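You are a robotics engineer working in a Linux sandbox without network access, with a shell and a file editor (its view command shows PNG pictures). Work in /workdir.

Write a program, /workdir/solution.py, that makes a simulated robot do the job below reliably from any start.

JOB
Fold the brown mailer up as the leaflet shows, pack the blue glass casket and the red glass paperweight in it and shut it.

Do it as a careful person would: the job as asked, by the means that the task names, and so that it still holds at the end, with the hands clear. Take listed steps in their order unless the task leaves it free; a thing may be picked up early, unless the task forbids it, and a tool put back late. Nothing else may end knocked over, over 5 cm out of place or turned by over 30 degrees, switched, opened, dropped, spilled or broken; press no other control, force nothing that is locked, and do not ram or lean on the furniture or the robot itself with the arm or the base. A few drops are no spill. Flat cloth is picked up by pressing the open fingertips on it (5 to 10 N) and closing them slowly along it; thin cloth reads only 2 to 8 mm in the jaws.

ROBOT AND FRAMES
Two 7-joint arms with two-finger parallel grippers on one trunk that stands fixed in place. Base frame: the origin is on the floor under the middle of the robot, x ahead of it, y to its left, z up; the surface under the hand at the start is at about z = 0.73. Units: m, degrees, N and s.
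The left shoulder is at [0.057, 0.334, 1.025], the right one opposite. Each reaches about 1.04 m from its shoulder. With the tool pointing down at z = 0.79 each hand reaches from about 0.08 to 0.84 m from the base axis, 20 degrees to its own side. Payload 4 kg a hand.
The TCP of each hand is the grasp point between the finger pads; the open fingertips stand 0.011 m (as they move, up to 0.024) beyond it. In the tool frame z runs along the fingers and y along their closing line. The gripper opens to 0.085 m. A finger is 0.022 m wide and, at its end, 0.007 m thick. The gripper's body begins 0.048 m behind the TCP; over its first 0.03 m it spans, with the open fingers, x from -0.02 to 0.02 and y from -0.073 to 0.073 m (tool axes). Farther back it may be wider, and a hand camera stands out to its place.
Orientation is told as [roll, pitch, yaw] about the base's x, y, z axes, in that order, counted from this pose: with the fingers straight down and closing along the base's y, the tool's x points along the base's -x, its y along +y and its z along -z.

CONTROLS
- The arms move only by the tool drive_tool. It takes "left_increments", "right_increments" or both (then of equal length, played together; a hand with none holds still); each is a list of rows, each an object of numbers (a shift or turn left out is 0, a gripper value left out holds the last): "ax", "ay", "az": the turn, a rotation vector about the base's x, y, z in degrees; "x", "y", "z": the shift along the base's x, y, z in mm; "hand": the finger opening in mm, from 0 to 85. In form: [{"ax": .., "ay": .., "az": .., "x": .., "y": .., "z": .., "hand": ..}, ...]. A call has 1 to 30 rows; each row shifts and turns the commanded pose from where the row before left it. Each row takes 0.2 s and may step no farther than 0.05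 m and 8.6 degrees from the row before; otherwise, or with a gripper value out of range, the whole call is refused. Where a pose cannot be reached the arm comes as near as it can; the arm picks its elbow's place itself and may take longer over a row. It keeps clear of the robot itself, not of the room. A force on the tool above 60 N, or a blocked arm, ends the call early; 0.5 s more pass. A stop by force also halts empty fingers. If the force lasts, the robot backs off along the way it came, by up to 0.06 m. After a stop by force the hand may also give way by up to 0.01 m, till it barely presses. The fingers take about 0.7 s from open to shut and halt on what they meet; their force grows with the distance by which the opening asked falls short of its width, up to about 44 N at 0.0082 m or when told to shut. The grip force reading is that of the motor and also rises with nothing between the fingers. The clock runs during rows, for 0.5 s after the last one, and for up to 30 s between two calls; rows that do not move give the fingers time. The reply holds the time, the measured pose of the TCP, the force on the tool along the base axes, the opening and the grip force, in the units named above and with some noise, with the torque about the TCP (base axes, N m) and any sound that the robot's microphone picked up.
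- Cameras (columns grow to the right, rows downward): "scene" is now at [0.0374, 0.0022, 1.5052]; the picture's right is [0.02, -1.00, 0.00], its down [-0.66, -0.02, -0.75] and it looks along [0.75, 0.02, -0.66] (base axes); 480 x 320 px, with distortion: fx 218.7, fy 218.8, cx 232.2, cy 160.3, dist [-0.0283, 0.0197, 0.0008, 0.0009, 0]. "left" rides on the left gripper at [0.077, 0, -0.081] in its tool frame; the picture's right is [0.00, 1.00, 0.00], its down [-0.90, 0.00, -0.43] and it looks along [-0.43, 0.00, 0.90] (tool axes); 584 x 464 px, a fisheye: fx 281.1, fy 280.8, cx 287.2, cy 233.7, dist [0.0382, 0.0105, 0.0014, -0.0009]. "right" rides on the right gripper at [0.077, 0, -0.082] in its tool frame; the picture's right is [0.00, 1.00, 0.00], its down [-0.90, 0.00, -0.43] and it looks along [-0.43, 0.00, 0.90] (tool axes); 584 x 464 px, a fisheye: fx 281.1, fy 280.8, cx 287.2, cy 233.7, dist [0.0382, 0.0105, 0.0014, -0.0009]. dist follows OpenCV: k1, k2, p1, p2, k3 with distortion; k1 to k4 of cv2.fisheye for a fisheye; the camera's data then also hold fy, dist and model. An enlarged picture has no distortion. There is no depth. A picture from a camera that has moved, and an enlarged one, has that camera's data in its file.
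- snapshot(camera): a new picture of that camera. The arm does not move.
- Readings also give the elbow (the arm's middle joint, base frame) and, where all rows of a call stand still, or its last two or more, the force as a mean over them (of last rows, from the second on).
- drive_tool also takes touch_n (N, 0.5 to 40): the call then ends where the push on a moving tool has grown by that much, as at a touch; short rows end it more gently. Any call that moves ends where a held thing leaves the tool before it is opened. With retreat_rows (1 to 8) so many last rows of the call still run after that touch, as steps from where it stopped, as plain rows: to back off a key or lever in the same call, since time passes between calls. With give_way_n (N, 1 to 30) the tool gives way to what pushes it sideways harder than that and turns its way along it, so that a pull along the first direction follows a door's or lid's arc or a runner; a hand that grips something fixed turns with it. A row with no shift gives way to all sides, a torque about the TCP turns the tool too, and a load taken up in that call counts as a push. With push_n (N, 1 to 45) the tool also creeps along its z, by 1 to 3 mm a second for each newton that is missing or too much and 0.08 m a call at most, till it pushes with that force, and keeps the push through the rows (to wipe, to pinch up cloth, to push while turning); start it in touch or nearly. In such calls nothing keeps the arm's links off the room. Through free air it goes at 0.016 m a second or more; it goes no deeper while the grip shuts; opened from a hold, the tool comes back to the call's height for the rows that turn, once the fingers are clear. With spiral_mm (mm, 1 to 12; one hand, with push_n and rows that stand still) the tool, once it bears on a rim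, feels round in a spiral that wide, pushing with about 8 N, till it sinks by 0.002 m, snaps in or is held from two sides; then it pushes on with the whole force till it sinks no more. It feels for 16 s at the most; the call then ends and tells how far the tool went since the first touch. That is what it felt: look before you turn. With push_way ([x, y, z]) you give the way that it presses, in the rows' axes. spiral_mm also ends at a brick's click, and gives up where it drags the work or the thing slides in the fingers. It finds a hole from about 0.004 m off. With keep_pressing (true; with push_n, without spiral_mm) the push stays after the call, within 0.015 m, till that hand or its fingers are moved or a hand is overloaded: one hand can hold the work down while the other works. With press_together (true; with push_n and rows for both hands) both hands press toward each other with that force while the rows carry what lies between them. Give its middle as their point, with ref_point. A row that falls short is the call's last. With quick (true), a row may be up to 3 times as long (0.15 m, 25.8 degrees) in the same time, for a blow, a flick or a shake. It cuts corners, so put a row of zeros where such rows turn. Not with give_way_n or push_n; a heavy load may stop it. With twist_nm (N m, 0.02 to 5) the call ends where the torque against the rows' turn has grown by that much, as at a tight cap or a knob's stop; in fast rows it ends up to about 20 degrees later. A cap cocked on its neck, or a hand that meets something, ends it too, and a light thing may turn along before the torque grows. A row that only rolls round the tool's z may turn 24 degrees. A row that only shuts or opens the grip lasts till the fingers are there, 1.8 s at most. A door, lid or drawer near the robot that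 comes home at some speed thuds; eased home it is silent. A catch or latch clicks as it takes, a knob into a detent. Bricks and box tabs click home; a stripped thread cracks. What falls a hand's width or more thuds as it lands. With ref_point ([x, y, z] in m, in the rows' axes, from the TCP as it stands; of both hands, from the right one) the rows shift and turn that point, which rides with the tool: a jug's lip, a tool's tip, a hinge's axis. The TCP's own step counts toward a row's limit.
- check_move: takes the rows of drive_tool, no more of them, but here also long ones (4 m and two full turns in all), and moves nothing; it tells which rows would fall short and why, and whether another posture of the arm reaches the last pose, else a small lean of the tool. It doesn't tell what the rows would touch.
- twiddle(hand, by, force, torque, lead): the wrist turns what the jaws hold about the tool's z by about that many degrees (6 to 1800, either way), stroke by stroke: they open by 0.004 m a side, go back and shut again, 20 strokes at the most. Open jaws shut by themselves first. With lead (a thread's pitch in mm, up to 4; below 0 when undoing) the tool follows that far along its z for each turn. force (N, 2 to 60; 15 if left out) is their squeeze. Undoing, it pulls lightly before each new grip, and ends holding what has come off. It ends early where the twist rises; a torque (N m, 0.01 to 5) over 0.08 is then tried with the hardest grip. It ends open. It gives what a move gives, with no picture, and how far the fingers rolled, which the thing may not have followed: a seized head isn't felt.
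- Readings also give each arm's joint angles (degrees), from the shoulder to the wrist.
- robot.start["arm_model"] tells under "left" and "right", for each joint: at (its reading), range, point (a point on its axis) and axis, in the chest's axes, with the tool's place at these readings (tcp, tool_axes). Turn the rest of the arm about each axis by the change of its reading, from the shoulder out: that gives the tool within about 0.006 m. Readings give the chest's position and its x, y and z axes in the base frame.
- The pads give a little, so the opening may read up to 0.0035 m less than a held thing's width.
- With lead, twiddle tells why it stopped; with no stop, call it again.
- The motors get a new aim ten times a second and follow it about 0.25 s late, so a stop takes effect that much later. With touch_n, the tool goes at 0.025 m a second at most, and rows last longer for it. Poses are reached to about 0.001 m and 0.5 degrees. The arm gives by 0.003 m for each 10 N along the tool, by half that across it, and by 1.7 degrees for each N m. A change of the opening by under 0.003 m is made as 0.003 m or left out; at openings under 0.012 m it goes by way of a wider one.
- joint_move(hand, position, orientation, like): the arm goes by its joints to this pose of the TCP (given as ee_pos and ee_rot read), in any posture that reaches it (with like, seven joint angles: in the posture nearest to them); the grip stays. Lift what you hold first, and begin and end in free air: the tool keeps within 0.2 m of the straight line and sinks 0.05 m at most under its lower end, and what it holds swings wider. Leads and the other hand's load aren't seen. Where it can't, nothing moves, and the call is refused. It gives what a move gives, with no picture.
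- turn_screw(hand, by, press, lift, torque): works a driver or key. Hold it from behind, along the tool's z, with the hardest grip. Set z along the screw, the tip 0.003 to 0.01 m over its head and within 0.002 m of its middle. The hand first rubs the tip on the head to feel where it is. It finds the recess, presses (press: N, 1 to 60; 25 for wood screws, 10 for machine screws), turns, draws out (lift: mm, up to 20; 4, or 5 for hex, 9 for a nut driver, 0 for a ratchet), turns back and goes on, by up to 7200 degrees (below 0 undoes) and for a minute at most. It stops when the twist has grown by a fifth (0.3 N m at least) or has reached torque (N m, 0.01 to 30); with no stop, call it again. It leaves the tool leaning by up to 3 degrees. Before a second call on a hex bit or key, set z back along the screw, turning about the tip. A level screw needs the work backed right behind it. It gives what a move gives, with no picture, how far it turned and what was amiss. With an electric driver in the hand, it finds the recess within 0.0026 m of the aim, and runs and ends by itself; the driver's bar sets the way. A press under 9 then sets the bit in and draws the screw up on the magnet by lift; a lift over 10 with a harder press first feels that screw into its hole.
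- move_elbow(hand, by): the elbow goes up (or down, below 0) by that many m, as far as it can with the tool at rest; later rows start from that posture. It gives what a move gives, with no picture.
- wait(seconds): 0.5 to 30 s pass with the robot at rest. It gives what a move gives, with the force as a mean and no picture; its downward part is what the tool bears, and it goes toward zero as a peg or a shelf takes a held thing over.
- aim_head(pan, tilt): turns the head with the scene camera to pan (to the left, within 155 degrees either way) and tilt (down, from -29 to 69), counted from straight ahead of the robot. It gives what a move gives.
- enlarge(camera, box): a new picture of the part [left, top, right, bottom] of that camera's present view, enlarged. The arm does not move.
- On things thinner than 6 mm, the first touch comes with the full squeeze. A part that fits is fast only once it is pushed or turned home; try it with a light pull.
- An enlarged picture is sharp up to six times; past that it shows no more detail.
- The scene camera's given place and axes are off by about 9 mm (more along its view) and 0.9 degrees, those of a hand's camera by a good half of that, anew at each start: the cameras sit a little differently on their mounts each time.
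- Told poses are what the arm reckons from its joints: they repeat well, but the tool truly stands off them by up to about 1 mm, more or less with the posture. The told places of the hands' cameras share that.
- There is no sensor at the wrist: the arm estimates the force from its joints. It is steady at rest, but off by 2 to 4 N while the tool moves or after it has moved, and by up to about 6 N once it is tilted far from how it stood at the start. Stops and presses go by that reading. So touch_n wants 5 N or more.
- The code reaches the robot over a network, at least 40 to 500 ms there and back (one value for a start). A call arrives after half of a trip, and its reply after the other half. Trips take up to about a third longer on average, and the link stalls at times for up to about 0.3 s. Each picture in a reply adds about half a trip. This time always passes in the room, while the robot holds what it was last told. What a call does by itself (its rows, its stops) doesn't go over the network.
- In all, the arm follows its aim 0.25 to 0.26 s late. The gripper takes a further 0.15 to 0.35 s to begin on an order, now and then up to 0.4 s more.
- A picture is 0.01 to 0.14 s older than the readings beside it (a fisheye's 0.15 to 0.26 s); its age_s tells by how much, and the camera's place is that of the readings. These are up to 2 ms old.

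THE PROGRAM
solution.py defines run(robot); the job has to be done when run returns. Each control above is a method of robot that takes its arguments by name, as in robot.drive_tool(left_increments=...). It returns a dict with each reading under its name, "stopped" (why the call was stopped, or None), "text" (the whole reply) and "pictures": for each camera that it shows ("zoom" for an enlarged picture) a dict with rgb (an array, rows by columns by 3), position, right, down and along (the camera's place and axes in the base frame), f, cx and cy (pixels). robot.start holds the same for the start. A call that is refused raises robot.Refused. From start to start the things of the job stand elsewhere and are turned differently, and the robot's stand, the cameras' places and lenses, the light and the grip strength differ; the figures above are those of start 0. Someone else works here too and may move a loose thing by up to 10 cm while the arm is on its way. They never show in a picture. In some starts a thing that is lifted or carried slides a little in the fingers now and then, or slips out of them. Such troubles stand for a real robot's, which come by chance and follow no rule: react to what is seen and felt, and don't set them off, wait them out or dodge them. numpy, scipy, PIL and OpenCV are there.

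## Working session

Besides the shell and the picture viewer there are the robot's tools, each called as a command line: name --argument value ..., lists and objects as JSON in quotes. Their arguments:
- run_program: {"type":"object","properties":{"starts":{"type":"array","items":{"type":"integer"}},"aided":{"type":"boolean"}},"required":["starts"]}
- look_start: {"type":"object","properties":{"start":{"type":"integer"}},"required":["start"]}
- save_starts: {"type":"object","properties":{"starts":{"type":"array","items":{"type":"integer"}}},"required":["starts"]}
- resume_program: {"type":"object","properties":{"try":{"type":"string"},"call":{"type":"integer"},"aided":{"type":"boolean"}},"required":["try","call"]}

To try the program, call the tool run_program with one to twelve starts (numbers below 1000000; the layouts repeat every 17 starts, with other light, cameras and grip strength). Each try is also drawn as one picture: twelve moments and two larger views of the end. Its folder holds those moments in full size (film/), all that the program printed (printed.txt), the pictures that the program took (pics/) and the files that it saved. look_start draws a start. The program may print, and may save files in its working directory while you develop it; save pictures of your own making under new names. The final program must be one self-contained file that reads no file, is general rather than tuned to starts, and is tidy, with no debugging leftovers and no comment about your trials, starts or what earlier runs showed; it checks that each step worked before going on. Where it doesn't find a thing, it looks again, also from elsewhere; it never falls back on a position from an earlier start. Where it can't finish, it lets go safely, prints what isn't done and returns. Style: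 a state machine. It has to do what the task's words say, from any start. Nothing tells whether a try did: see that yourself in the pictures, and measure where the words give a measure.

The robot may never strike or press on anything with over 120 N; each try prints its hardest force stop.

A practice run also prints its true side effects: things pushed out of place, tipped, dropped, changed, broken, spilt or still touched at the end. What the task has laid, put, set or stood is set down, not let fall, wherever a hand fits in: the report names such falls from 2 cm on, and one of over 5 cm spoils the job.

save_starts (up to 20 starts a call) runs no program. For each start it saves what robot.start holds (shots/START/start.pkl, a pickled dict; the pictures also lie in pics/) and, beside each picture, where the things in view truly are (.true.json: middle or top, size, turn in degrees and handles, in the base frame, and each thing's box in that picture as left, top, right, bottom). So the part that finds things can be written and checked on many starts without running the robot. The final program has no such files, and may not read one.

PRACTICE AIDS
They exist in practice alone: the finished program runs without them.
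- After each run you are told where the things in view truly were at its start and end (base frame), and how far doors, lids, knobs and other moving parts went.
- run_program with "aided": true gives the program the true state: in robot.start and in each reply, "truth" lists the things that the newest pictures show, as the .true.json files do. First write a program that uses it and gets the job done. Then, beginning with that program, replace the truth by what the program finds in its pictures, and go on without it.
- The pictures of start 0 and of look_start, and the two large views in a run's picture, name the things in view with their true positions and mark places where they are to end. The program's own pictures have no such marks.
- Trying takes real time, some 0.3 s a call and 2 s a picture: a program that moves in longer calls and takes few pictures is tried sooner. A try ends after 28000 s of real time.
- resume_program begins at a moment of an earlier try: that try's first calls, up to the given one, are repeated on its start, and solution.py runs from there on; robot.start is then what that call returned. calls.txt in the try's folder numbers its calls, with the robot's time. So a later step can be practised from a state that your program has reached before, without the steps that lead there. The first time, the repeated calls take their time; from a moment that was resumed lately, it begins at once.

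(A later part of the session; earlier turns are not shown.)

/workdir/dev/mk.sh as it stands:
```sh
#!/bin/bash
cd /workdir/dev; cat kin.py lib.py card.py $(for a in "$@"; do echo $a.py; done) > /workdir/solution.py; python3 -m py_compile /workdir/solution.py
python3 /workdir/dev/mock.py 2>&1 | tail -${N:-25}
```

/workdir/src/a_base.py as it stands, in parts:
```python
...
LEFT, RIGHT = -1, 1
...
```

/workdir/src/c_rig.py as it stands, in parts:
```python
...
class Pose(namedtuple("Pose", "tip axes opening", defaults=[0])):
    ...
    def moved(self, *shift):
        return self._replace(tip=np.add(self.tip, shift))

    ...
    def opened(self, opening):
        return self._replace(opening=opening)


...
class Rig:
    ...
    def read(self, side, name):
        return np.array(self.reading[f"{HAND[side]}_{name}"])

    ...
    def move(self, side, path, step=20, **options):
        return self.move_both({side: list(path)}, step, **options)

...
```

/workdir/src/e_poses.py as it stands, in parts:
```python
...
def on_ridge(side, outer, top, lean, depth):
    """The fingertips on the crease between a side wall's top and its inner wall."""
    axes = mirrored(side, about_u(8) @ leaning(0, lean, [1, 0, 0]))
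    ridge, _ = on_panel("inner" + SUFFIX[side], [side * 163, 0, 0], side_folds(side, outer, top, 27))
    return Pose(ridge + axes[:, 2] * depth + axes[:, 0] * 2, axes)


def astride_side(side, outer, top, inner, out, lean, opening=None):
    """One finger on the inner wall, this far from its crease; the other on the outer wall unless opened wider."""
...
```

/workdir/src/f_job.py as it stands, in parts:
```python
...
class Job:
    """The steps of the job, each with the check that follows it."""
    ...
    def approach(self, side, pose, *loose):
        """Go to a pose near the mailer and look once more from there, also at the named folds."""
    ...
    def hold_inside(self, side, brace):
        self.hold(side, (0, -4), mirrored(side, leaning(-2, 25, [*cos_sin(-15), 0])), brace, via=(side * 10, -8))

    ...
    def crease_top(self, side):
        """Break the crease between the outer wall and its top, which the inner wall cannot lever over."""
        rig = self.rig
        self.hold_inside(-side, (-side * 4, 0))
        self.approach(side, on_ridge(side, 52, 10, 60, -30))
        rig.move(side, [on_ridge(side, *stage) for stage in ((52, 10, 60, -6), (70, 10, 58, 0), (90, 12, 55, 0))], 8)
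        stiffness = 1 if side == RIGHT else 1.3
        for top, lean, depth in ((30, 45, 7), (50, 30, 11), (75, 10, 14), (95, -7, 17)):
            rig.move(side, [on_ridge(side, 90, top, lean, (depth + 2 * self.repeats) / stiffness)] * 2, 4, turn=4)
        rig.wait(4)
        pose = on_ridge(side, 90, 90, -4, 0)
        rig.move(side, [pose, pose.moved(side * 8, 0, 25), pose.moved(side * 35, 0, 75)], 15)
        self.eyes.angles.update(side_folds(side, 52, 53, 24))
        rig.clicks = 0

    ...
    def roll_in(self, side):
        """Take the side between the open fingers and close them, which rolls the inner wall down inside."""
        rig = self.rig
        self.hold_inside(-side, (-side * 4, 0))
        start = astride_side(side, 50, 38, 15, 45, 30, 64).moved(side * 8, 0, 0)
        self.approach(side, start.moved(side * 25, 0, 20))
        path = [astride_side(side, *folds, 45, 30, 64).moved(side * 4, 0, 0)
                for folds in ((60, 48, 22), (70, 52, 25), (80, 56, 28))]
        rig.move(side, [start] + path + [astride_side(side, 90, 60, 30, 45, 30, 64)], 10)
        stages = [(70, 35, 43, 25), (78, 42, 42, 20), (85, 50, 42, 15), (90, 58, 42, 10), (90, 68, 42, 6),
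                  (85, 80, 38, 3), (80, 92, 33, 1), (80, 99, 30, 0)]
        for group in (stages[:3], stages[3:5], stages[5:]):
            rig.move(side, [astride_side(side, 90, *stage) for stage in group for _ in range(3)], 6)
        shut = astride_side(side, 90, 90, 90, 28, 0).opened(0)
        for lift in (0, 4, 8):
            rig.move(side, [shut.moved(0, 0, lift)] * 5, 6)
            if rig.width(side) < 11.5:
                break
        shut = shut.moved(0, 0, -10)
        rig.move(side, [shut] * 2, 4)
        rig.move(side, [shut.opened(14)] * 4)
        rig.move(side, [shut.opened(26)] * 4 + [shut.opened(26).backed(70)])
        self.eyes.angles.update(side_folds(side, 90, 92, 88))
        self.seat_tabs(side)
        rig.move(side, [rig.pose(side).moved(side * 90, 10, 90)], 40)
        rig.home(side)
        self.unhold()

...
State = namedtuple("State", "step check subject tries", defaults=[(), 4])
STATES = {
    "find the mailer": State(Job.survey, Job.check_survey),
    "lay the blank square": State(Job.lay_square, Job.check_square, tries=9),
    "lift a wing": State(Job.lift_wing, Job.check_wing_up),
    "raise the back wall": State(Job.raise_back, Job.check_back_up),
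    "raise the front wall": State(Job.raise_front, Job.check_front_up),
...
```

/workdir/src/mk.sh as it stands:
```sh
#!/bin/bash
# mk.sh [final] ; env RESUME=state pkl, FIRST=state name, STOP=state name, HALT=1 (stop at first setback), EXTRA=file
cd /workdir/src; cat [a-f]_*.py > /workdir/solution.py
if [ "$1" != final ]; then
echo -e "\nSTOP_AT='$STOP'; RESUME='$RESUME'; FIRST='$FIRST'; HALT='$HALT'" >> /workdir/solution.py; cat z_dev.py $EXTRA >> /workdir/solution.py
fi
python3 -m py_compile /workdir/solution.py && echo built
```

```bash
cd /workdir; grep -E "^(STATE|SEE|CAL|FAIL|THING)" runs/049_start5/log.txt | cut -c1-220; tail -25 runs/049_start5/log.txt | cut -c1-200
```

```text
STATE find the mailer call 0 try 1
CAL [464.4 214.  -93.5] [-0.6  1.  -0.5] (1324, 0.999245283018868) [ -4.    1.9 -21.1   0.3  -0.2   0.4] [ -0.8  -3.1 -10.1   0.2  -0.4  -0. ] [ 4.7  1.4  7.7 -0.3  0.1 -0.5]
STATE lay the blank square call 23 try 1 goal [460 200 -88] edge 275.0
SEE 1 check_square:1190 at [464.4 214.  -93.6] moved [-0.  0. -0.] err [-0.6  1.  -0.6] n=312 q=1.00 
STATE lift a wing call 24 try 1
SEE 2 hold:1046 at [464.8 214.2 -93.5] moved [0.4 0.2 0.1] err [-0.2  1.2 -0.5] n=397 q=0.93 
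SEE 3 pry:1093 at [468.1 217.4 -93.3] moved [3.3 3.2 0.1] err [-0.9  1.4 -0.3] n=451 q=0.99 
SEE 4 check_wing_up:1207 at [465.4 215.  -93.6] moved [-2.7 -2.5 -0.2] err [-0.6  1.  -0.6] n=542 q=1.00 wL=34/34
STATE raise the back wall call 52 try 1
SEE 5 hold:1046 at [465.3 215.  -93.6] moved [-0.2  0.  -0. ] err [-0.7  1.  -0.6] n=462 q=0.99 
SEE 6 raise_back:1219 at [467.3 217.7 -93.5] moved [2.1 2.7 0.1] err [-0.7  1.7  0.5] n=421 q=0.92 
SEE 7 check_back_up:1232 at [466.  216.4 -93.5] moved [-1.3 -1.2 -0. ] err [-1.   1.4 -0.5] n=475 q=0.96 ba=46/46 wL=27/30
STATE raise the front wall call 83 try 1
SEE 8 hold:1046 at [465.9 216.8 -93.5] moved [-0.1  0.3 -0. ] err [-1.1  1.8 -0.5] n=368 q=0.92 
SEE 9 pry:1093 at [467.1 218.3 -93.7] moved [ 1.2  1.6 -0.1] err [-0.9  1.3  0.3] n=241 q=0.91 
SEE 10 check_front_up:1248 at [468.7 216.5 -94.9] moved [ 1.6 -1.8 -1.3] err [-1.3  0.5  0.1] n=414 q=0.92 fr=46/46
STATE set the back wall call 109 try 1
SEE 11 hold:1046 at [468.9 216.6 -95. ] moved [ 0.3  0.1 -0. ] err [-1.1  0.6  0. ] n=314 q=0.81 
SEE 12 set_back:1257 at [469.3 217.1 -95.1] moved [ 0.4  0.5 -0.2] err [-0.7  1.1 -0.1] n=495 q=0.82 
SEE 13 check_back_set:1266 at [466.8 216.7 -94.3] moved [-2.5 -0.4  0.8] err [-0.2  0.7 -0.3] n=279 q=0.92 ba=87/86 wL=32/30
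STATE flatten the wing call 130 try 1
SEE 14 flatten_wing:1272 at [466.7 216.8 -94.2] moved [-0.1  0.   0.1] err [-0.3  0.8 -0.2] n=303 q=0.92 ba=87/86 wL=30/30
SEE 15 check_wing_flat:1283 at [466.9 216.5 -94.3] moved [ 0.2 -0.2 -0.1] err [-1.1  0.5 -0.3] n=378 q=0.90 wL=-1/1
STATE set the front wall call 148 try 1
SEE 16 set_front:1292 at [466.9 216.6 -94.4] moved [-0.   0.1 -0.1] err [-1.1  0.6 -0.4] n=227 q=0.90 
SEE 17 check_front_set:1301 at [468.5 215.8 -94.8] moved [ 1.6 -0.8 -0.5] err [-1.5 -0.2  0.2] n=704 q=0.84 fr=89/88
STATE fold the left ears call 168 try 1
SEE 18 hold:1046 at [468.4 215.9 -94.9] moved [-0.1  0.1 -0. ] err [-1.6 -0.1  0.1] n=346 q=0.82 
SEE 19 fold_ears:1313 at [469.3 217.7 -95. ] moved [ 1.   1.8 -0.1] err [-0.7  0.7  0. ] n=540 q=0.84 
SEE 20 fold_ears:1313 at [469.2 217.7 -94.9] moved [-0.2 -0.   0. ] err [-0.8  0.7  0.1] n=296 q=0.81 
SEE 21 check_ears:1326 at [468.6 216.7 -94.8] moved [-0.6 -1.   0.1] err [-1.4  0.7  0.2] n=485 q=0.96 ba=78/78 beL=85/84 fr=80/79 feL=86/84
STATE fold the right ears call 203 try 1
SEE 22 hold:1046 at [468.7 216.3 -94.8] moved [ 0.1 -0.3 -0.1] err [-1.3  0.3  0.2] n=331 q=0.90 
SEE 23 fold_ears:1313 at [468.4 216.7 -95. ] moved [-0.2  0.4 -0.2] err [-1.6  0.7  0. ] n=296 q=0.94 
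SEE 24 fold_ears:1313 at [468.4 217.2 -94.8] moved [-0.   0.5  0.2] err [-1.6  1.2  0.2] n=492 q=0.84 
SEE 25 check_ears:1326 at [468.6 217.1 -94.7] moved [ 0.1 -0.1  0.1] err [-1.4  1.1  0.3] n=495 q=0.98 ba=77/77 beR=87/85 fr=80/79 feR=88/86
STATE square the walls call 239 try 1
SEE 26 hold:1046 at [468.6 216.8 -94.8] moved [-0.  -0.3 -0. ] err [-1.4  0.8  0.2] n=307 q=0.92 
SEE 27 square_walls:1335 at [468.3 217.  -94.8] moved [-0.3  0.2 -0.1] err [-1.7  1.   0.2] n=309 q=0.92 
SEE 28 square_walls:1335 at [468.3 217.2 -94.8] moved [ 0.   0.2 -0. ] err [-1.7  1.2  0.2] n=333 q=0.99 
SEE 29 check_walls:1345 at [467.8 217.4 -94.8] moved [-0.5  0.2  0. ] err [-1.2  0.4  0.2] n=522 q=0.98 ba=88/87 fr=88/87
STATE lift the right side call 274 try 1
SEE 30 hold:1046 at [467.9 217.2 -94.8] moved [ 0.1 -0.2 -0. ] err [-1.1  0.2  0.2] n=313 q=0.93 
SEE 31 pry:1093 at [467.8 216.8 -94.8] moved [-0.1 -0.4  0.1] err [-1.2 -0.2  0.2] n=292 q=0.98 
SEE 32 check_side_up:1368 at [468.1 216.6 -94.6] moved [ 0.3 -0.1  0.2] err [-0.9 -0.4  0.4] n=211 q=0.86 oR=50/49 tR=11/10
STATE crease the right side call 296 try 1
SEE 33 crease_top:1374 at [467.8 216.7 -94.7] moved [-0.3  0.1 -0.1] err [-1.2 -0.3  0.3] n=205 q=0.89 
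SEE 34 check_crease:1386 at [467.7 217.5 -94.6] moved [-0.1  0.8  0.1] err [-1.3  0.5  0.4] n=189 q=0.78 oR=52/52 tR=48/48
STATE roll the right side in call 312 try 1
SEE 35 roll_in:1393 at [467.9 218.  -94.6] moved [0.2 0.6 0. ] err [-1.1  1.  -0.6] n=375 q=0.73 
SEE 36 check_side_home:1432 at [470.4 216.6 -93.7] moved [ 2.5 -1.4  0.9] err [ 1.4 -0.4  0.3] n=610 q=0.79 iR=88/109 oR=91/90 tR=92/69
FAIL roll the right side in check_side_home Setback("the inner wall's tabs did not click home")
  roll_in:1396 672 r[66 2 63] F[1 -2 3] w64 e1 q16/38/-10/-105 beR=89 feR=89 iR=28 oR=88 tR=62
  roll_in:1400 676 r[71 2 41] F[4 -3 4] w41 e1 q0/43/18/-102 iR=40 oR=90 tR=91
  roll_in:1400 678 r[79 3 35] F[5 -3 6] w25 e2 q-4/39/33/-95 iR=64
  roll_in:1400 681 r[84 2 44] F[0 -4 0] w14 e1 q-6/37/43/-91 iR=97 tR=74
  roll_in:1403 683 r[86 2 44] F[3 -5 0] w9 e1 q-6/37/43/-90 iR=110 tR=70
  roll_in:1407 684 r[86 2 44] F[8 -9 11] w10 e9 q-6/37/43/-90 
  roll_in:1408 688 r[85 3 36] F[1 -2 1] w13 e1 q-6/37/42/-91 
  roll_in:1409 690 r[85 -24 100] F[3 -2 0] w26 e1 q-7/34/49/-89 
  seat_tabs:1420 692 r[83 5 102] F[0 -3 0] w0 e1 q-7/33/58/-84 
  seat_tabs:1422 693 r[83 4 84] F[0 -2 1] w0 e0 q-6/33/56/-86 
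  seat_tabs:1424 696 r[81 5 76] F[2 -4 6] w0 e19 q-6/33/54/-86 STOP stopped in row 10 (right hand): the force on the tool changed by as much as was asked; the
  seat_tabs:1425 697 r[82 4 101] F[0 0 3] w0 e1 q-6/32/57/-84 
  seat_tabs:1422 699 r[84 4 83] F[0 -2 2] w0 e1 q-6/33/56/-85 
  seat_tabs:1424 702 r[83 5 77] F[3 -3 5] w0 e24 q-5/33/54/-86 STOP stopped in row 12 (right hand): the force on the tool changed by as much as was asked; the
  seat_tabs:1425 703 r[82 4 101] F[1 -1 0] w0 e1 q-6/32/57/-84 
  roll_in:1412 704 r[173 14 191] F[-1 -1 2] w0 e1 q-7/30/58/-77 
  roll_in:1413 710 JM r[623 -39 245] F[0 -2 1] w0 e459 q6/0/64/13 
  unhold:1056 712 l[1 -4 29] F[-1 -1 -1] w0 e12 q7/-48/41/-54 
  unhold:1057 714 l[-41 -5 120] F[1 -2 1] w0 e1 q13/-38/55/-62 
  unhold:1058 716 l[-240 -49 160] F[-1 1 1] w0 e1 q21/-19/60/-43 
  check_side_home:1432 717 l[-240 -50 215] F[-1 0 0] w0 e1 q22/-17/69/-47 
  check_side_home:1432 721 l[-20 -70 215] F[-1 0 2] w0 e1 q-6/4/47/-14 
  check_side_home:1432 725 l[-301 -70 216] F[0 0 1] w0 e1 q12/-11/52/46 
SEE 36 check_side_home:1432 at [470.4 216.6 -93.7] moved [ 2.5 -1.4  0.9] err [ 1.4 -0.4  0.3] n=610 q=0.79 iR=88/109 oR=91/90 tR=92/69
FAIL roll the right side in check_side_home Setback("the inner wall's tabs did not click home")
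```

```bash
cd /workdir; awk '/STATE lift the right side/,/roll_in:1407/' runs/049_start5/log.txt | cut -c1-170; echo; grep -n -E "crease|roll|seat" runs/048_start5/log.txt | cut -c1-170 | head -70
```

```text
STATE lift the right side call 274 try 1
  hold:1046 585 l[-11 -12 134] F[-1 0 0] w0 e1 q13/-38/55/-67 
SEE 30 hold:1046 at [467.9 217.2 -94.8] moved [ 0.1 -0.2 -0. ] err [-1.1  0.2  0.2] n=313 q=0.93 
  hold:1047 589 l[1 -4 11] F[-2 -1 4] w0 e1 q6/-50/38/-52 
  hold:1050 591 l[1 -4 7] F[-1 -6 27] w0 e5 q5/-51/38/-51 
  hold:1051 593 l[1 -4 7] F[-3 1 25] w0 e0 q5/-52/36/-50 
  pry:1093 596 r[250 -1 132] F[1 0 0] w0 e1 q28/168/-66/55 
  pry:1093 597 ELBOW r[250 -1 132] F[1 -1 1] w0 e0 q22/172/-66/51 
SEE 31 pry:1093 at [467.8 216.8 -94.8] moved [-0.1 -0.4  0.1] err [-1.2 -0.2  0.2] n=292 q=0.98 
  pry:1094 601 r[250 0 1] F[1 -3 4] w0 e1 q32/156/-51/63 
  pry:1095 604 r[228 1 41] F[12 -3 5] w0 e8 q34/158/-60/59 iR=21 tR=14
  pry:1097 606 r[249 0 0] F[0 0 -1] w0 e1 q29/146/-41/76 iR=5 tR=-0
  pry:1098 609 r[217 1 38] F[4 -1 1] w0 e2 q32/149/-49/70 iR=35 tR=14
  lift_side:1361 614 r[40 4 93] F[-1 -2 3] w0 e1 q25/139/-37/69 beR=90 feR=90 iR=45 oR=90 tR=24
  lift_side:1362 618 
  lift_side:1364 621 r[198 2 130] F[0 -1 0] w0 e1 q30/146/-45/75 beR=85 feR=86 iR=23 oR=49 tR=10
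SEE 32 check_side_up:1368 at [468.1 216.6 -94.6] moved [ 0.3 -0.1  0.2] err [-0.9 -0.4  0.4] n=211 q=0.86 oR=50/49 tR=11/10
STATE crease the right side call 296 try 1
  hold:1051 625 l[0 -4 6] F[-4 1 27] w0 e0 q5/-52/36/-50 
  crease_top:1374 630 r[162 -3 74] F[1 -1 0] w0 e2 q25/66/-76/175 
SEE 33 crease_top:1374 at [467.8 216.7 -94.7] moved [-0.3  0.1 -0.1] err [-1.2 -0.3  0.3] n=205 q=0.89 
  crease_top:1375 635 r[89 1 75] F[0 -2 0] w0 e0 q23/61/-62/164 ba=85 beR=90 fr=87 feR=90 oR=90
  crease_top:1378 636 r[86 1 74] F[9 -4 7] w0 e5 q25/68/-48/151 beR=103 feR=111 tR=26
  crease_top:1378 638 r[83 2 72] F[9 -7 13] w0 e8 q28/97/-34/116 beR=111 feR=117 oR=92 tR=56
  crease_top:1378 640 r[82 2 71] F[9 -8 21] w0 e12 q48/129/-50/73 beR=119 fr=85 feR=120 iR=21 tR=78
  crease_top:1378 642 r[82 2 71] F[6 -8 28] w0 e18 q55/141/-71/54 iR=11 tR=84
  crease_top:1379 647 
  crease_top:1381 649 r[118 -1 145] F[-1 -2 1] w0 e1 q56/144/-72/59 beR=85 feR=86 iR=22 oR=52 tR=48
SEE 34 check_crease:1386 at [467.7 217.5 -94.6] moved [-0.1  0.8  0.1] err [-1.3  0.5  0.4] n=189 q=0.78 oR=52/52 tR=48/48
STATE roll the right side in call 312 try 1
  hold:1051 654 l[1 -4 6] F[-5 0 25] w0 e0 q5/-52/36/-50 
  roll_in:1393 661 r[176 1 117] F[0 -3 1] w64 e11 q65/86/-41/-73 
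  roll_in:1393 664 r[186 2 112] F[0 -3 1] w64 e2 q57/68/-38/-130 
  roll_in:1393 666 ELBOW r[186 2 112] F[-1 -4 2] w64 e2 q20/49/-18/-103 
SEE 35 roll_in:1393 at [467.9 218.  -94.6] moved [0.2 0.6 0. ] err [-1.1  1.  -0.6] n=375 q=0.73 
  roll_in:1396 672 r[66 2 63] F[1 -2 3] w64 e1 q16/38/-10/-105 beR=89 feR=89 iR=28 oR=88 tR=62
  roll_in:1400 676 r[71 2 41] F[4 -3 4] w41 e1 q0/43/18/-102 iR=40 oR=90 tR=91
  roll_in:1400 678 r[79 3 35] F[5 -3 6] w25 e2 q-4/39/33/-95 iR=64
  roll_in:1400 681 r[84 2 44] F[0 -4 0] w14 e1 q-6/37/43/-91 iR=97 tR=74
  roll_in:1403 683 r[86 2 44] F[3 -5 0] w9 e1 q-6/37/43/-90 iR=110 tR=70
  roll_in:1407 684 r[86 2 44] F[8 -9 11] w10 e9 q-6/37/43/-90 

29:  crease_top:1228 569 r[162 0 75] F[0 -3 0] w0 e2 q-66/-17/-18/-65 
30:  crease_top:1228 573 ELBOW r[162 -1 75] F[0 -2 1] w0 e1 q-14/63/-49/-165 right SHORT: row 1
31:SEE 3 crease_top:1228 at [453.8 204.3 -95.8] moved [0.2 0.1 0.1] err [-1.2  0.3  0.2] n=256 q=0.98 beR=92/85 feL=89/84 feR=99/86
32:  crease_top:1229 579 r[89 0 75] F[1 -2 -1] w0 e0 q-28/48/-31/-161 ba=86 beR=90 feR=90 oR=90
33:  crease_top:1231 580 r[85 0 74] F[10 -6 9] w0 e5 q-31/39/-15/-160 beR=104 feR=109 tR=33
34:  crease_top:1231 582 r[83 0 72] F[12 -6 16] w0 e8 q-28/26/7/-157 beR=107 feR=116 tR=59
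35:  crease_top:1231 584 r[82 1 71] F[9 -8 20] w0 e12 q-12/15/36/-156 beR=112 fr=86 oR=92 tR=80
36:  crease_top:1231 586 r[81 1 70] F[7 -7 26] w0 e17 q-6/17/63/-160 iR=10 tR=86
37:  crease_top:1232 591 beR=111
38:  crease_top:1234 593 r[118 0 145] F[0 -1 1] w0 e1 q-8/16/64/-157 beR=85 feR=86 iR=20 oR=52 tR=50
39:  roll_in:1241 597 r[183 2 114] F[-2 -3 1] w64 e2 q25/47/-19/-103 
40:  roll_in:1241 599 ELBOW r[183 3 114] F[0 -2 1] w64 e2 q12/31/-15/-86 right SHORT: row 1
41:SEE 4 roll_in:1241 at [454.4 204.1 -95.5] moved [ 0.6 -0.1  0.3] err [-0.6  0.1  0.5] n=265 q=0.93 beR=92/85 feL=89/84 feR=99/86 tR=55/50
42:  roll_in:1244 605 r[65 2 63] F[1 -1 3] w64 e1 q14/19/-11/-86 beR=89 feR=89 iR=26 oR=87 tR=66
43:  roll_in:1248 608 r[71 2 41] F[3 -1 5] w40 e1 q12/19/12/-84 iR=36 oR=90 tR=95
44:  roll_in:1248 610 r[78 1 34] F[0 1 3] w25 e1 q12/19/27/-82 iR=60 tR=98 STOP stopped in row 5 (right hand): the held thing left the tool; the commanded pose is now the
45:  roll_in:1248 611 r[77 1 34] F[3 -1 2] w25 e1 q11/19/27/-82 
46:  roll_in:1248 612 r[80 2 38] F[0 -2 2] w20 e8 q11/19/31/-81 iR=64 STOP stopped in row 3 (right hand): the held thing left the tool; the commanded pose is now the
47:  roll_in:1248 615 r[85 1 43] F[0 -4 -2] w14 e1 q11/19/36/-80 iR=96 tR=75
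48:  roll_in:1251 616 r[86 2 45] F[2 -5 -2] w9 e2 q11/19/37/-79 iR=110 tR=70
49:  roll_in:1255 618 r[86 2 45] F[9 -9 15] w10 e9 q11/19/37/-80 
50:  roll_in:1256 622 r[85 2 36] F[0 -1 2] w14 e0 q11/19/36/-80 iR=102 tR=77
51:  roll_in:1257 624 r[85 -24 101] F[1 -2 1] w26 e1 q11/18/43/-79 
52:  seat_tabs:1263 626 r[83 4 84] F[0 -1 2] w0 e1 q11/17/49/-77 
53:  seat_tabs:1265 629 r[80 4 72] F[3 -6 21] w0 e14 q11/17/49/-78 ba=88 fr=88 iR=86 tR=94 heard: click, click
54:  seat_tabs:1266 631 r[83 4 103] F[1 -2 2] w0 e1 q11/17/52/-76 
82:  crease_top:1228 701 l[-162 0 74] F[-1 -2 0] w0 e2 q-7/-38/78/-18 tL=7
83:SEE 8 crease_top:1228 at [454.8 204.8 -95.5] moved [-0.  -0.3 -0.1] err [-1.2  0.8 -0.5] n=229 q=0.94 fr=70/88 feL=93/85 feR=99/90 iL=21/27 tL=14/7
84:  crease_top:1229 706 l[-90 0 75] F[-3 -1 0] w0 e1 q-9/-43/66/-18 beL=90 feL=90 oL=90
85:  crease_top:1231 707 l[-88 1 74] F[-9 -2 5] w0 e6 q-8/-43/56/-21 iL=29 tL=18
86:  crease_top:1231 709 l[-85 1 72] F[-8 -6 16] w0 e7 q-5/-41/43/-29 tL=55
87:  crease_top:1231 711 l[-85 2 71] F[-6 -6 23] w0 e10 q6/-32/28/-51 iL=28 tL=81
88:  crease_top:1231 713 l[-84 2 69] F[-2 -9 31] w0 e12 q29/-17/25/-77 tL=99
89:  crease_top:1232 718 
90:  crease_top:1234 720 l[-119 0 145] F[-1 1 0] w0 e1 q32/-12/38/-74 beL=85 feL=85 tL=57
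91:  roll_in:1241 724 l[-185 2 112] F[1 -1 2] w64 e1 q-14/-47/40/73 
92:SEE 9 roll_in:1241 at [455.  205.  -95.7] moved [ 0.2  0.3 -0.2] err [-1.   1.   0.3] n=266 q=0.83 fr=71/88 feL=93/85 feR=99/90 iL=13/28 oL=50/90 oR=79/90 tL=71/57
93:  roll_in:1244 730 l[-65 1 62] F[-3 -1 1] w64 e1 q-38/-79/9/97 beL=89 feL=89 iL=29 oL=86 tL=64
94:  roll_in:1248 734 l[-70 2 40] F[-2 1 3] w41 e1 q-9/-122/15/131 iL=40 oL=90 tL=92
95:  roll_in:1248 736 l[-77 2 33] F[1 -1 2] w25 e1 q6/-136/16/140 iL=59 tL=98
96:  roll_in:1248 739 l[-85 1 43] F[-1 -2 -5] w12 e2 q14/-142/11/141 iL=104 tL=71
97:  roll_in:1251 741 l[-86 2 43] F[-2 -1 -4] w10 e2 q14/-142/11/141 iL=110 tL=70
98:  roll_in:1255 743 l[-86 2 42] F[-3 -6 18] w10 e7 q16/-142/13/142 iL=103 tL=78
99:  roll_in:1256 745 l[-85 2 35] F[-1 1 2] w13 e1 q16/-142/14/141 iL=100
100:  roll_in:1257 748 l[-85 -24 101] F[-1 0 2] w26 e0 q-5/-134/-2/134 tL=79
101:  seat_tabs:1263 750 l[-83 3 83] F[-1 0 4] w0 e1 q14/-129/-1/124 
102:  seat_tabs:1265 753 l[-80 5 73] F[2 -1 6] w0 e15 q21/-131/3/125 iL=86 tL=95 STOP stopped in row 9 (left hand): the force on the tool changed by as much as was asked;
103:  seat_tabs:1266 754 l[-86 3 100] F[-2 1 2] w0 e3 q4/-132/-8/127 
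```

```bash
cd /workdir; ls runs/049_start5/state_*; cat > tmp/x1.py <<'EOF'
def roll_in(self, side):
    rig = self.rig
    self.hold_inside(-side, (-side * 4, 0))
    start = astride_side(side, 50, 38, 15, 45, 30, 64).moved(side * 8, 0, 0)
    self.approach(side, start.moved(side * 25, 0, 20))
    path = [astride_side(side, *folds, 45, 30, 64).moved(side * 4, 0, 0)
            for folds in ((60, 48, 22), (70, 52, 25), (80, 56, 28))]
    rig.move(side, [start] + path + [astride_side(side, 90, 60, 30, 45, 30, 64)], 10)
    stages = [(70, 35, 43, 25), (78, 42, 42, 20), (85, 50, 42, 15), (90, 58, 42, 10), (90, 68, 42, 6),
              (85, 80, 38, 3), (80, 92, 33, 1), (80, 99, 30, 0)]
    for group in (stages[:3], stages[3:5], stages[5:]):
        rig.move(side, [astride_side(side, 90, *stage) for stage in group for _ in range(3)], 6)
    shut = astride_side(side, 90, 90, 90, 28, 0).opened(0)
    rig.move(side, [shut] * 5, 6)
    for d in (8, 14, 20, 26, 32):
        rig.move(side, [shut.moved(0, 0, -d)] * 3, 4)
    raise _Stop
STATES["roll the right side in"] = State(roll_in, Job.check_side_home, (RIGHT,))
EOF
RESUME=/workdir/runs/049_start5/state_312.pkl HALT=1 EXTRA=/workdir/tmp/x1.py src/mk.sh; sed -n 310,314p runs/049_start5/calls.txt | cut -c1-150
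```

```text
runs/049_start5/state_000.pkl
runs/049_start5/state_023.pkl
runs/049_start5/state_024.pkl
runs/049_start5/state_052.pkl
runs/049_start5/state_083.pkl
runs/049_start5/state_109.pkl
runs/049_start5/state_130.pkl
runs/049_start5/state_148.pkl
runs/049_start5/state_168.pkl
runs/049_start5/state_203.pkl
runs/049_start5/state_239.pkl
runs/049_start5/state_274.pkl
runs/049_start5/state_296.pkl
runs/049_start5/state_312.pkl
built
310 650.5 s snapshot
311 650.8 s enlarge
312 651.5 s snapshot
313 653.8 s drive_tool
314 660.6 s drive_tool
```

resume_program --try "049_start5" --call 312 --aided true

```text
start 5: the program ran to its end; ended at 691 s after 18 calls; force stops 0; side effects: post box is still touched; post box right side is still touched; post box right inner is still touched; picture: runs/050_start5/film.png
truly, at the start (base frame, m): brown mailer middle [0.465, 0.213, 0.731], turned -93.0 degrees; blue glass casket middle [0.581, -0.246, 0.752], turned -134.0 degrees; brown mailer inside top [0.469, 0.213, 0.733], turned -93.0 degrees; red glass paperweight middle [0.513, -0.166, 0.75], turned 124.0 degrees; brown mailer left back ear middle [0.561, 0.318, 0.731], turned to 0.0 degrees (shut 90.0, open 0.0); brown mailer left wall top middle [0.475, 0.373, 0.731], turned to 0.0 degrees (shut 90.0, open 0.0); brown mailer left lid wing middle [0.65, 0.304, 0.731], turned to 0.0 degrees (shut 90.0, open 0.0); brown mailer left inner wall middle [0.477, 0.409, 0.731], turned to 0.0 degrees (shut 90.0, open 0.0); brown mailer left outer wall middle [0.473, 0.335, 0.731], turned to -0.0 degrees (shut 90.0, open 0.0); brown mailer back wall middle [0.556, 0.208, 0.731], turned to -0.0 degrees (shut 90.0, open 0.0); brown mailer lid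 middle [0.645, 0.202, 0.731], turned to -0.0 degrees (shut 90.0, open 0.0); brown mailer left front ear middle [0.383, 0.328, 0.731], turned to -0.0 degrees (shut 90.0, open 0.0); brown mailer tuck flap middle [0.729, 0.197, 0.731], turned to -0.0 degrees (shut 90.0, open 0.0); brown mailer right inner wall middle [0.454, 0.017, 0.731], turned to 0.0 degrees (shut 90.0, open 0.0); order board middle [0.552, -0.212, 0.735], turned -140.0 degrees; brown mailer front wall middle [0.375, 0.218, 0.731], turned to 0.0 degrees (shut 90.0, open 0.0)
truly, at the end (base frame, m): brown mailer middle [0.469, 0.217, 0.731], turned -94.0 degrees; blue glass casket middle [0.581, -0.246, 0.752], turned -134.0 degrees; brown mailer inside top [0.473, 0.217, 0.733], turned -94.0 degrees; red glass paperweight middle [0.513, -0.166, 0.75], turned 124.0 degrees; brown mailer right inner wall middle [0.463, 0.136, 0.767], turned to 100.6 degrees (shut 90.0, open 0.0); brown mailer right outer wall middle [0.462, 0.129, 0.766], turned to 90.4 degrees (shut 90.0, open 0.0); brown mailer right wall top middle [0.462, 0.133, 0.8], turned to 79.7 degrees (shut 90.0, open 0.0); brown mailer right front ear middle [0.429, 0.135, 0.766], turned to 90.0 degrees (shut 90.0, open 0.0); brown mailer right back ear middle [0.496, 0.13, 0.766], turned to 90.0 degrees (shut 90.0, open 0.0); brown mailer front wall middle [0.41, 0.222, 0.765], turned to 86.2 degrees (shut 90.0, open 0.0); brown mailer back wall middle [0.528, 0.212, 0.766], turned to 86.0 degrees (shut 90.0, open 0.0); brown mailer left front ear middle [0.442, 0.307, 0.766], turned to 84.2 degrees (shut 90.0, open 0.0); brown mailer left back ear middle [0.509, 0.302, 0.766], turned to 83.7 degrees (shut 90.0, open 0.0); brown mailer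 right lid wing middle [0.524, 0.11, 0.854], turned to 1.1 degrees (shut 90.0, open 0.0); brown mailer left outer wall middle [0.478, 0.339, 0.732], turned to 0.1 degrees (shut 90.0, open 0.0); brown mailer lid middle [0.533, 0.212, 0.854], turned to 1.0 degrees (shut 90.0, open 0.0)
truly, parts that move: brown mailer left back ear turns from 90 (shut) to 0 (open) degrees: 0 at the start, -31.2 to 145.4 on the way, 83.7 at the end; brown mailer left wall top turns from 90 (shut) to 0 (open) degrees: 0 at the start, -0.1 to 0 on the way, 0 at the end; brown mailer left lid wing turns from 90 (shut) to 0 (open) degrees: 0 at the start, -9.6 to 63.4 on the way, 1.5 at the end; brown mailer left inner wall turns from 90 (shut) to 0 (open) degrees: 0 at the start, -0.1 to 0 on the way, -0.1 at the end; brown mailer left outer wall turns from 90 (shut) to 0 (open) degrees: -0 at the start, -0 to 0.3 on the way, 0.1 at the end; brown mailer back wall turns from 90 (shut) to 0 (open) degrees: -0 at the start, -0 to 149.3 on the way, 86 at the end; brown mailer lid turns from 90 (shut) to 0 (open) degrees: -0 at the start, -0.9 to 3.6 on the way, 1 at the end; brown mailer left front ear turns from 90 (shut) to 0 (open) degrees: -0 at the start, -38.7 to 147.2 on the way, 84.2 at the end
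stopped
```

```bash
cd /workdir; cut -c1-170 runs/050_start5/log.txt
```

```text
STATE roll the right side in call 312 try 1
  hold:1051 654 l[1 -4 7] F[-3 -1 25] w0 e0 q5/-52/37/-50 ba=85 beL=84 beR=85 fr=84 feL=84 feR=86 iR=22 oR=52 tR=48
  roll_in:1760 660 r[176 1 117] F[0 -3 2] w64 e11 q65/85/-41/-73 
  roll_in:1760 663 r[186 2 112] F[0 -2 2] w64 e2 q57/67/-38/-129 
  roll_in:1760 665 ELBOW r[186 2 112] F[0 -4 2] w64 e2 q19/46/-17/-100 
SEE 1 roll_in:1760 at [468.  218.  -94.6] moved [0.3 0.5 0. ] err [-1.   1.   0.4] n=367 q=0.73 
  roll_in:1763 673 r[65 2 63] F[1 -4 2] w64 e1 q15/39/-10/-106 beR=89 feR=89 iR=28 oR=88 tR=61
  roll_in:1767 676 r[72 4 43] F[6 -3 7] w39 e4 q-2/45/19/-104 beR=92 feR=92 iR=40 oR=90 tR=91
  roll_in:1767 678 r[77 4 36] F[2 -2 5] w27 e3 q-7/42/34/-96 beR=90 feR=90 iR=62
  roll_in:1767 681 r[84 2 44] F[2 -4 -2] w14 e1 q-9/39/44/-91 iR=96 tR=74
  roll_in:1769 683 r[86 2 45] F[6 -5 0] w9 e1 q-9/39/44/-91 iR=111 tR=69
  roll_in:1771 685 r[86 2 45] F[9 -7 10] w9 e8 q-9/39/44/-91 
  roll_in:1771 687 r[86 3 45] F[13 -10 20] w10 e13 q-8/39/44/-92 iR=109 tR=71
  roll_in:1771 688 r[86 4 40] F[13 -9 22] w10 e15 q-8/39/43/-92 iR=101 tR=80 heard: click, click
  roll_in:1771 690 r[86 6 34] F[13 -6 22] w10 e16 q-7/40/43/-93 
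  roll_in:1771 691 r[85 7 30] F[11 -4 22] w10 e17 q-7/40/42/-93 fr=86
```

```bash
cd /workdir; python3 - <<'EOF'
p='src/f_job.py'; s=open(p).read()
s=s.replace("""        shut = shut.moved(0, 0, -10)
        rig.move(side, [shut] * 2, 4)
        rig.move(side, [shut.opened(14)] * 4)
""","""        for depth in (20, 27):
            if rig.clicks < 2:
                rig.move(side, [shut.moved(0, 0, -depth)] * 3, 4)
        shut = shut.moved(0, 0, -12)
        rig.move(side, [shut] + [shut.opened(14)] * 4)
""")
s=s.replace("""        for top, lean, depth in ((30, 45, 7), (50, 30, 11), (75, 10, 14), (95, -7, 17)):
            rig.move(side, [on_ridge(side, 90, top, lean, (depth + 2 * self.repeats) / stiffness)] * 2, 4, turn=4)
""","""        stages = (90, 30, 45, 7), (89.5, 50, 30, 11), (88.5, 75, 10, 14), (88, 95, -7, 18)
        rig.move(side, [on_ridge(side, outer, top, lean, (depth + 2 * self.repeats) / stiffness)
                        for outer, top, lean, depth in stages for _ in range(3)], 4, turn=4)
""")
s=s.replace("""        pose = on_ridge(side, 90, 90, -4, 0)""","""        pose = on_ridge(side, 88, 90, -4, 0)""")
open(p,'w').write(s)
EOF
RESUME=/workdir/runs/049_start5/state_312.pkl HALT=1 src/mk.sh
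```

```text
built
```

resume_program --try "049_start5" --call 312 --aided true

```text
start 5: the program ran to its end; ended at 1289 s after 293 calls; force stops 0; side effects: none; picture: runs/051_start5/film.png
truly, at the start (base frame, m): brown mailer middle [0.465, 0.213, 0.731], turned -93.0 degrees; blue glass casket middle [0.581, -0.246, 0.752], turned -134.0 degrees; brown mailer inside top [0.469, 0.213, 0.733], turned -93.0 degrees; red glass paperweight middle [0.513, -0.166, 0.75], turned 124.0 degrees; brown mailer left back ear middle [0.561, 0.318, 0.731], turned to 0.0 degrees (shut 90.0, open 0.0); brown mailer left wall top middle [0.475, 0.373, 0.731], turned to 0.0 degrees (shut 90.0, open 0.0); brown mailer left lid wing middle [0.65, 0.304, 0.731], turned to 0.0 degrees (shut 90.0, open 0.0); brown mailer left inner wall middle [0.477, 0.409, 0.731], turned to 0.0 degrees (shut 90.0, open 0.0); brown mailer left outer wall middle [0.473, 0.335, 0.731], turned to -0.0 degrees (shut 90.0, open 0.0); brown mailer back wall middle [0.556, 0.208, 0.731], turned to -0.0 degrees (shut 90.0, open 0.0); brown mailer lid middle [0.645, 0.202, 0.731], turned to -0.0 degrees (shut 90.0, open 0.0); brown mailer left front ear middle [0.383, 0.328, 0.731], turned to -0.0 degrees (shut 90.0, open 0.0); brown mailer tuck flap middle [0.729, 0.197, 0.731], turned to -0.0 degrees (shut 90.0, open 0.0); brown mailer right inner wall middle [0.454, 0.017, 0.731], turned to 0.0 degrees (shut 90.0, open 0.0); order board middle [0.552, -0.212, 0.735], turned -140.0 degrees; brown mailer front wall middle [0.375, 0.218, 0.731], turned to 0.0 degrees (shut 90.0, open 0.0)
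truly, at the end (base frame, m): brown mailer middle [0.479, 0.133, 0.731], turned -90.0 degrees; blue glass casket middle [0.48, 0.175, 0.745], turned 88.0 degrees; brown mailer right wall top middle [0.48, 0.048, 0.8], turned to 89.0 degrees (shut 90.0, open 0.0); brown mailer right lid wing middle [0.475, 0.056, 0.807], turned to 88.5 degrees (shut 90.0, open 0.0); brown mailer right front ear middle [0.449, 0.048, 0.764], turned to 89.5 degrees (shut 90.0, open 0.0); brown mailer right outer wall middle [0.48, 0.045, 0.766], turned to 89.6 degrees (shut 90.0, open 0.0); order board middle [0.552, -0.212, 0.735], turned -140.0 degrees; brown mailer tuck flap middle [0.413, 0.133, 0.845], turned to 54.9 degrees (shut 90.0, open 0.0); brown mailer lid middle [0.488, 0.133, 0.828], turned to 57.3 degrees (shut 90.0, open 0.0); brown mailer left wall top middle [0.479, 0.219, 0.799], turned to 91.4 degrees (shut 90.0, open 0.0); brown mailer left lid wing middle [0.475, 0.211, 0.807], turned to 88.5 degrees (shut 90.0, open 0.0); brown mailer front wall middle [0.424, 0.133, 0.765], turned to 91.0 degrees (shut 90.0, open 0.0); brown mailer left outer wall middle [0.479, 0.222, 0.766], turned to 89.6 degrees (shut 90.0, open 0.0); brown mailer left inner wall middle [0.479, 0.215, 0.766], turned to 88.0 degrees (shut 90.0, open 0.0); brown mailer back wall middle [0.535, 0.133, 0.766], turned to 91.0 degrees (shut 90.0, open 0.0)
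truly, parts that move: brown mailer left back ear turns from 90 (shut) to 0 (open) degrees: 0 at the start, 0 to 90 on the way, 89.5 at the end; brown mailer left wall top turns from 90 (shut) to 0 (open) degrees: 0 at the start, -0.1 to 98.2 on the way, 91.4 at the end; brown mailer left lid wing turns from 90 (shut) to 0 (open) degrees: 0 at the start, 0 to 149.4 on the way, 88.5 at the end; brown mailer left inner wall turns from 90 (shut) to 0 (open) degrees: 0 at the start, -0.1 to 110.1 on the way, 88 at the end; brown mailer left outer wall turns from 90 (shut) to 0 (open) degrees: -0 at the start, -0 to 90.4 on the way, 89.6 at the end; brown mailer back wall turns from 90 (shut) to 0 (open) degrees: -0 at the start, -0 to 91.1 on the way, 91 at the end; brown mailer lid turns from 90 (shut) to 0 (open) degrees: -0 at the start, -2.6 to 86.4 on the way, 57.3 at the end; brown mailer left front ear turns from 90 (shut) to 0 (open) degrees: -0 at the start, -0 to 90 on the way, 89.5 at the end
stopped
```

```bash
cd /workdir; grep -E "^(STATE|SEE|CAL|FAIL|THING)" runs/051_start5/log.txt | cut -c1-200; awk '/STATE shut the lid/,0' runs/051_start5/log.txt | grep -v ^S | cut -c1-170
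```

```text
STATE roll the right side in call 312 try 1
SEE 1 roll_in:1394 at [468.1 218.1 -94.6] moved [0.5 0.7 0. ] err [-0.9  1.1  0.4] n=395 q=0.74 
SEE 2 check_side_home:1435 at [467.  217.7 -94.7] moved [-1.1 -0.5 -0.1] err [-2.   0.7  0.3] n=446 q=0.92 oR=90/90
STATE lift the left side call 344 try 1
SEE 3 hold:1046 at [467.8 217.8 -94.4] moved [0.8 0.2 0.3] err [-1.2  0.8  0.6] n=327 q=0.93 
SEE 4 pry:1093 at [468.6 220.3 -94.6] moved [ 0.7  2.4 -0.2] err [-1.4  1.3  0.4] n=256 q=0.95 
SEE 5 check_side_up:1368 at [468.4 220.4 -94.7] moved [-0.2  0.2 -0. ] err [-1.6  1.4  0.3] n=204 q=0.93 oL=49/49 tL=12/6
STATE crease the left side call 366 try 1
SEE 6 crease_top:1374 at [468.6 220.3 -94.7] moved [ 0.2 -0.1 -0. ] err [-1.4  1.3  0.3] n=200 q=0.94 tL=12/6
SEE 7 check_crease:1387 at [468.4 220.6 -94.7] moved [-0.2  0.4 -0.1] err [-1.6  1.6  0.3] n=212 q=0.94 oL=51/51 tL=68/57
STATE roll the left side in call 378 try 1
SEE 8 roll_in:1394 at [468.5 221.1 -94.8] moved [ 0.2  0.5 -0. ] err [-1.5  2.1  0.2] n=431 q=0.86 tL=68/57
SEE 9 check_side_home:1435 at [466.4 220.8 -94.5] moved [-2.1 -0.3  0.3] err [-1.6  0.8  0.5] n=619 q=0.81 oL=90/90
STATE draw the box near call 408 try 1
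SEE 10 grab_wall:1102 at [467.  219.  -94.6] moved [ 0.6 -1.8 -0.1] err [-1.  -1.   0.4] n=183 q=0.88 
SEE 11 check_near:1453 at [473.1 131.1 -90.1] moved [-1.9  1.1 -0.1] err [-1.9  1.1 -0.1] n=693 q=0.87 
STATE pack the casket call 427 try 1
THING 12 blue 0.46 [ 578.6 -247.1  764. ] err [-2.4 -1.1  0. ] 0 tilt 0
THING 13 blue 0.48 [ 578.6 -245.1  764. ] err [-2.4  0.9  0. ] 0 tilt 0
THING 13 blue 0.46 [ 578.6 -247.1  764. ] err [-2.4 -1.1  0. ] 0 tilt 0
THING 13 blue 0.48 [ 578.6 -245.1  764. ] err [-2.4  0.9  0. ] 0 tilt 0
THING 13 blue 0.65 [ 579.5 -245.2  756.5] err [-1.5  0.8 -7.5] 0 tilt 0
THING 13 blue 0.67 [ 579.5 -246.2  756.5] err [-1.5 -0.2 -7.5] 0 tilt 0
THING 14 blue 0.28 [ 581.  -246.6  760.2] err [ 0.  -0.6 -3.8] 0 tilt 0
SEE 15 pack:1523 at [473.9 131.1 -90.2] moved [ 0.8 -0.  -0.2] err [-1.1  1.1 -0.2] n=326 q=0.87 
SEE 16 check_packed:1531 at [473.  130.9 -90. ] moved [-0.8 -0.2  0.2] err [-2.   0.9 -0. ] n=691 q=0.86 
THING 17 blue 0.58 [475.  164.9 757. ] err [-1.  -0.1  0. ] -1 tilt 0
STATE pack the paperweight call 460 try 1
THING 18 red  1.25 [ 510.8 -166.1  761. ] err [-2.2 -0.1  0. ] 0 tilt 0
THING 19 red  1.15 [ 510.8 -164.1  761. ] err [-2.2  1.9  0. ] 0 tilt 0
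THING 19 red  1.25 [ 510.8 -166.1  761. ] err [-2.2 -0.1  0. ] 0 tilt 0
THING 19 red  1.15 [ 510.8 -164.1  761. ] err [-2.2  1.9  0. ] 0 tilt 0
THING 19 red  1.13 [ 511.8 -165.2  752.7] err [-1.2  0.8 -8.3] 0 tilt 0
THING 19 red  1.07 [ 511.8 -165.2  752.7] err [-1.2  0.8 -8.3] 0 tilt 0
THING 20 red  0.95 [ 511.8 -164.2  752.7] err [-1.2  1.8 -8.3] 0 tilt 0
SEE 21 pack:1523 at [473.8 131.8 -89.8] moved [0.8 0.9 0.2] err [-1.2  1.8  0.2] n=377 q=0.83 
SEE 22 check_packed:1531 at [473. 131. -90.] moved [-0.8 -0.8 -0.2] err [-2.  1.  0.] n=635 q=0.86 
THING 23 red  1.19 [476. 101. 754.] err [-2.  2.  0.] -1 tilt 0
STATE fold the tuck call 497 try 1
SEE 24 grab_wall:1102 at [473.5 131.2 -90.2] moved [ 0.4  0.2 -0.2] err [-1.5  1.2 -0.2] n=291 q=0.86 
SEE 25 fold_tuck:1546 at [473.8 132.8 -90.5] moved [ 0.3  1.6 -0.3] err [-1.2  1.8 -0.5] n=374 q=0.83 
SEE 26 check_tuck:1556 at [474.8 133.2 -90. ] moved [0.9 0.4 0.6] err [-1.2  2.2  0. ] n=621 q=0.82 tu=60/54
STATE fold the right wing call 519 try 1
SEE 27 grab_wall:1102 at [474.2 132.5 -90.7] moved [-0.5 -0.6 -0.7] err [-1.8  1.5 -0.7] n=565 q=0.84 tu=60/54
SEE 28 fold_wing:1561 at [474.3 133.7 -91.1] moved [ 0.1  1.2 -0.4] err [-1.7  1.7 -0.1] n=492 q=0.77 tu=60/54
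SEE 29 check_wing_in:1574 at [475.6 133.6 -90.2] moved [ 1.3 -0.1  0.9] err [-1.4  1.6 -0.2] n=424 q=0.95 tu=60/54 wR=86/86
STATE fold the left wing call 547 try 1
SEE 30 grab_wall:1102 at [475.5 132.6 -90.1] moved [-0.1 -1.   0.1] err [-1.5  0.6 -0.1] n=237 q=0.87 tu=60/54
SEE 31 fold_wing:1561 at [475.6 133.7 -89.6] moved [0.1 1.2 0.5] err [-1.4  0.7  0.4] n=190 q=0.81 tu=60/54
SEE 32 check_wing_in:1574 at [476.1 133.9 -90. ] moved [ 0.5  0.1 -0.4] err [-0.9  0.9 -0. ] n=394 q=0.92 tu=60/54 wL=87/86
STATE shut the lid call 573 try 1
SEE 33 grab_wall:1102 at [475.6 132.7 -90.4] moved [-0.5 -1.2 -0.4] err [-1.4 -0.3 -0.4] n=234 q=0.85 tu=60/54
SEE 34 shut_lid:1582 at [478.2 134.5 -89.7] moved [2.6 1.8 0.7] err [0.2 1.5 1.3] n=229 q=0.87 tu=60/54
SEE 35 check_shut:1597 at [475.3 134.4 -89.9] moved [-2.9 -0.  -0.2] err [-3.7  1.4  0.1] n=602 q=0.85 li=60/57 tu=90/55
FAIL shut the lid check_shut Setback('the lid did not stay shut')
  grab_wall:1102 1217 r[176 -54 156] F[0 -3 2] w36 e94 q-30/20/43/78 
  grab_wall:1102 1220 r[85 -61 152] F[0 -3 2] w36 e1 q-31/44/51/89 
  grab_wall:1102 1221 ELBOW r[85 -62 152] F[-1 -3 1] w36 e1 q-20/37/47/95 
  grab_wall:1103 1226 r[85 -24 47] F[-1 -2 2] w10 e1 q-12/47/34/85 
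  shut_lid:1581 1228 l[-299 -74 279] F[0 1 2] w0 e1 q17/-4/60/21 
  shut_lid:1582 1232 l[-1 65 257] F[-2 0 1] w70 e1 q13/-6/76/-106 fr=90
  shut_lid:1583 1238 l[0 38 169] F[0 0 5] w42 e1 q12/-7/62/-106 li=3 tu=103
  shut_lid:1585 1240 l[-1 20 160] F[-1 0 5] w40 e2 q12/-7/58/-107 li=12 tu=106
  release_wall:1108 1243 r[135 -54 132] F[-1 -1 1] w36 e1 q-19/41/40/94 ba=91 tR=90
  release_wall:1109 1250 r[225 -50 156] F[0 0 -1] w36 e16 q12/-16/46/-29 
  release_wall:1109 1253 r[239 -50 159] F[-2 -3 3] w36 e1 q31/-28/52/-90 
  release_wall:1109 1254 ELBOW r[239 -49 160] F[0 -2 1] w36 e1 q14/-20/49/-98 
  shut_lid:1587 1258 l[-1 -17 119] F[-1 2 4] w47 e2 q18/0/27/-119 li=42 wL=88 wR=88
  shut_lid:1588 1262 l[0 -21 96] F[-5 -3 29] w53 e14 q25/2/12/-126 ba=89 li=58 tu=103
  shut_lid:1590 1264 l[1 -22 101] F[-1 -2 5] w49 e24 q13/-2/30/-117 tu=99 STOP stopped in row 4 (left hand): the held thing left the tool; the commanded pose is now the 
  shut_lid:1590 1266 l[0 -40 90] F[-2 3 3] w77 e1 q8/-6/40/-111 ba=91 li=70 tu=63
  shut_lid:1591 1269 l[0 -39 70] F[-2 3 13] w80 e7 q8/-7/35/-110 li=86 tu=51
  shut_lid:1592 1275 
  shut_lid:1593 1278 l[1 -44 128] F[-1 0 1] w76 e3 q9/-6/46/-112 li=57 tu=55
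  check_shut:1597 1279 l[0 -44 216] F[-2 0 0] w76 e1 q10/-4/61/-113 
  check_shut:1597 1283 l[-19 -70 214] F[-2 1 3] w76 e2 q-3/8/48/-37 
  check_shut:1597 1288 l[-301 -70 214] F[0 -1 1] w76 e1 q13/-6/46/24 
FAIL shut the lid check_shut Setback('the lid did not stay shut')
```

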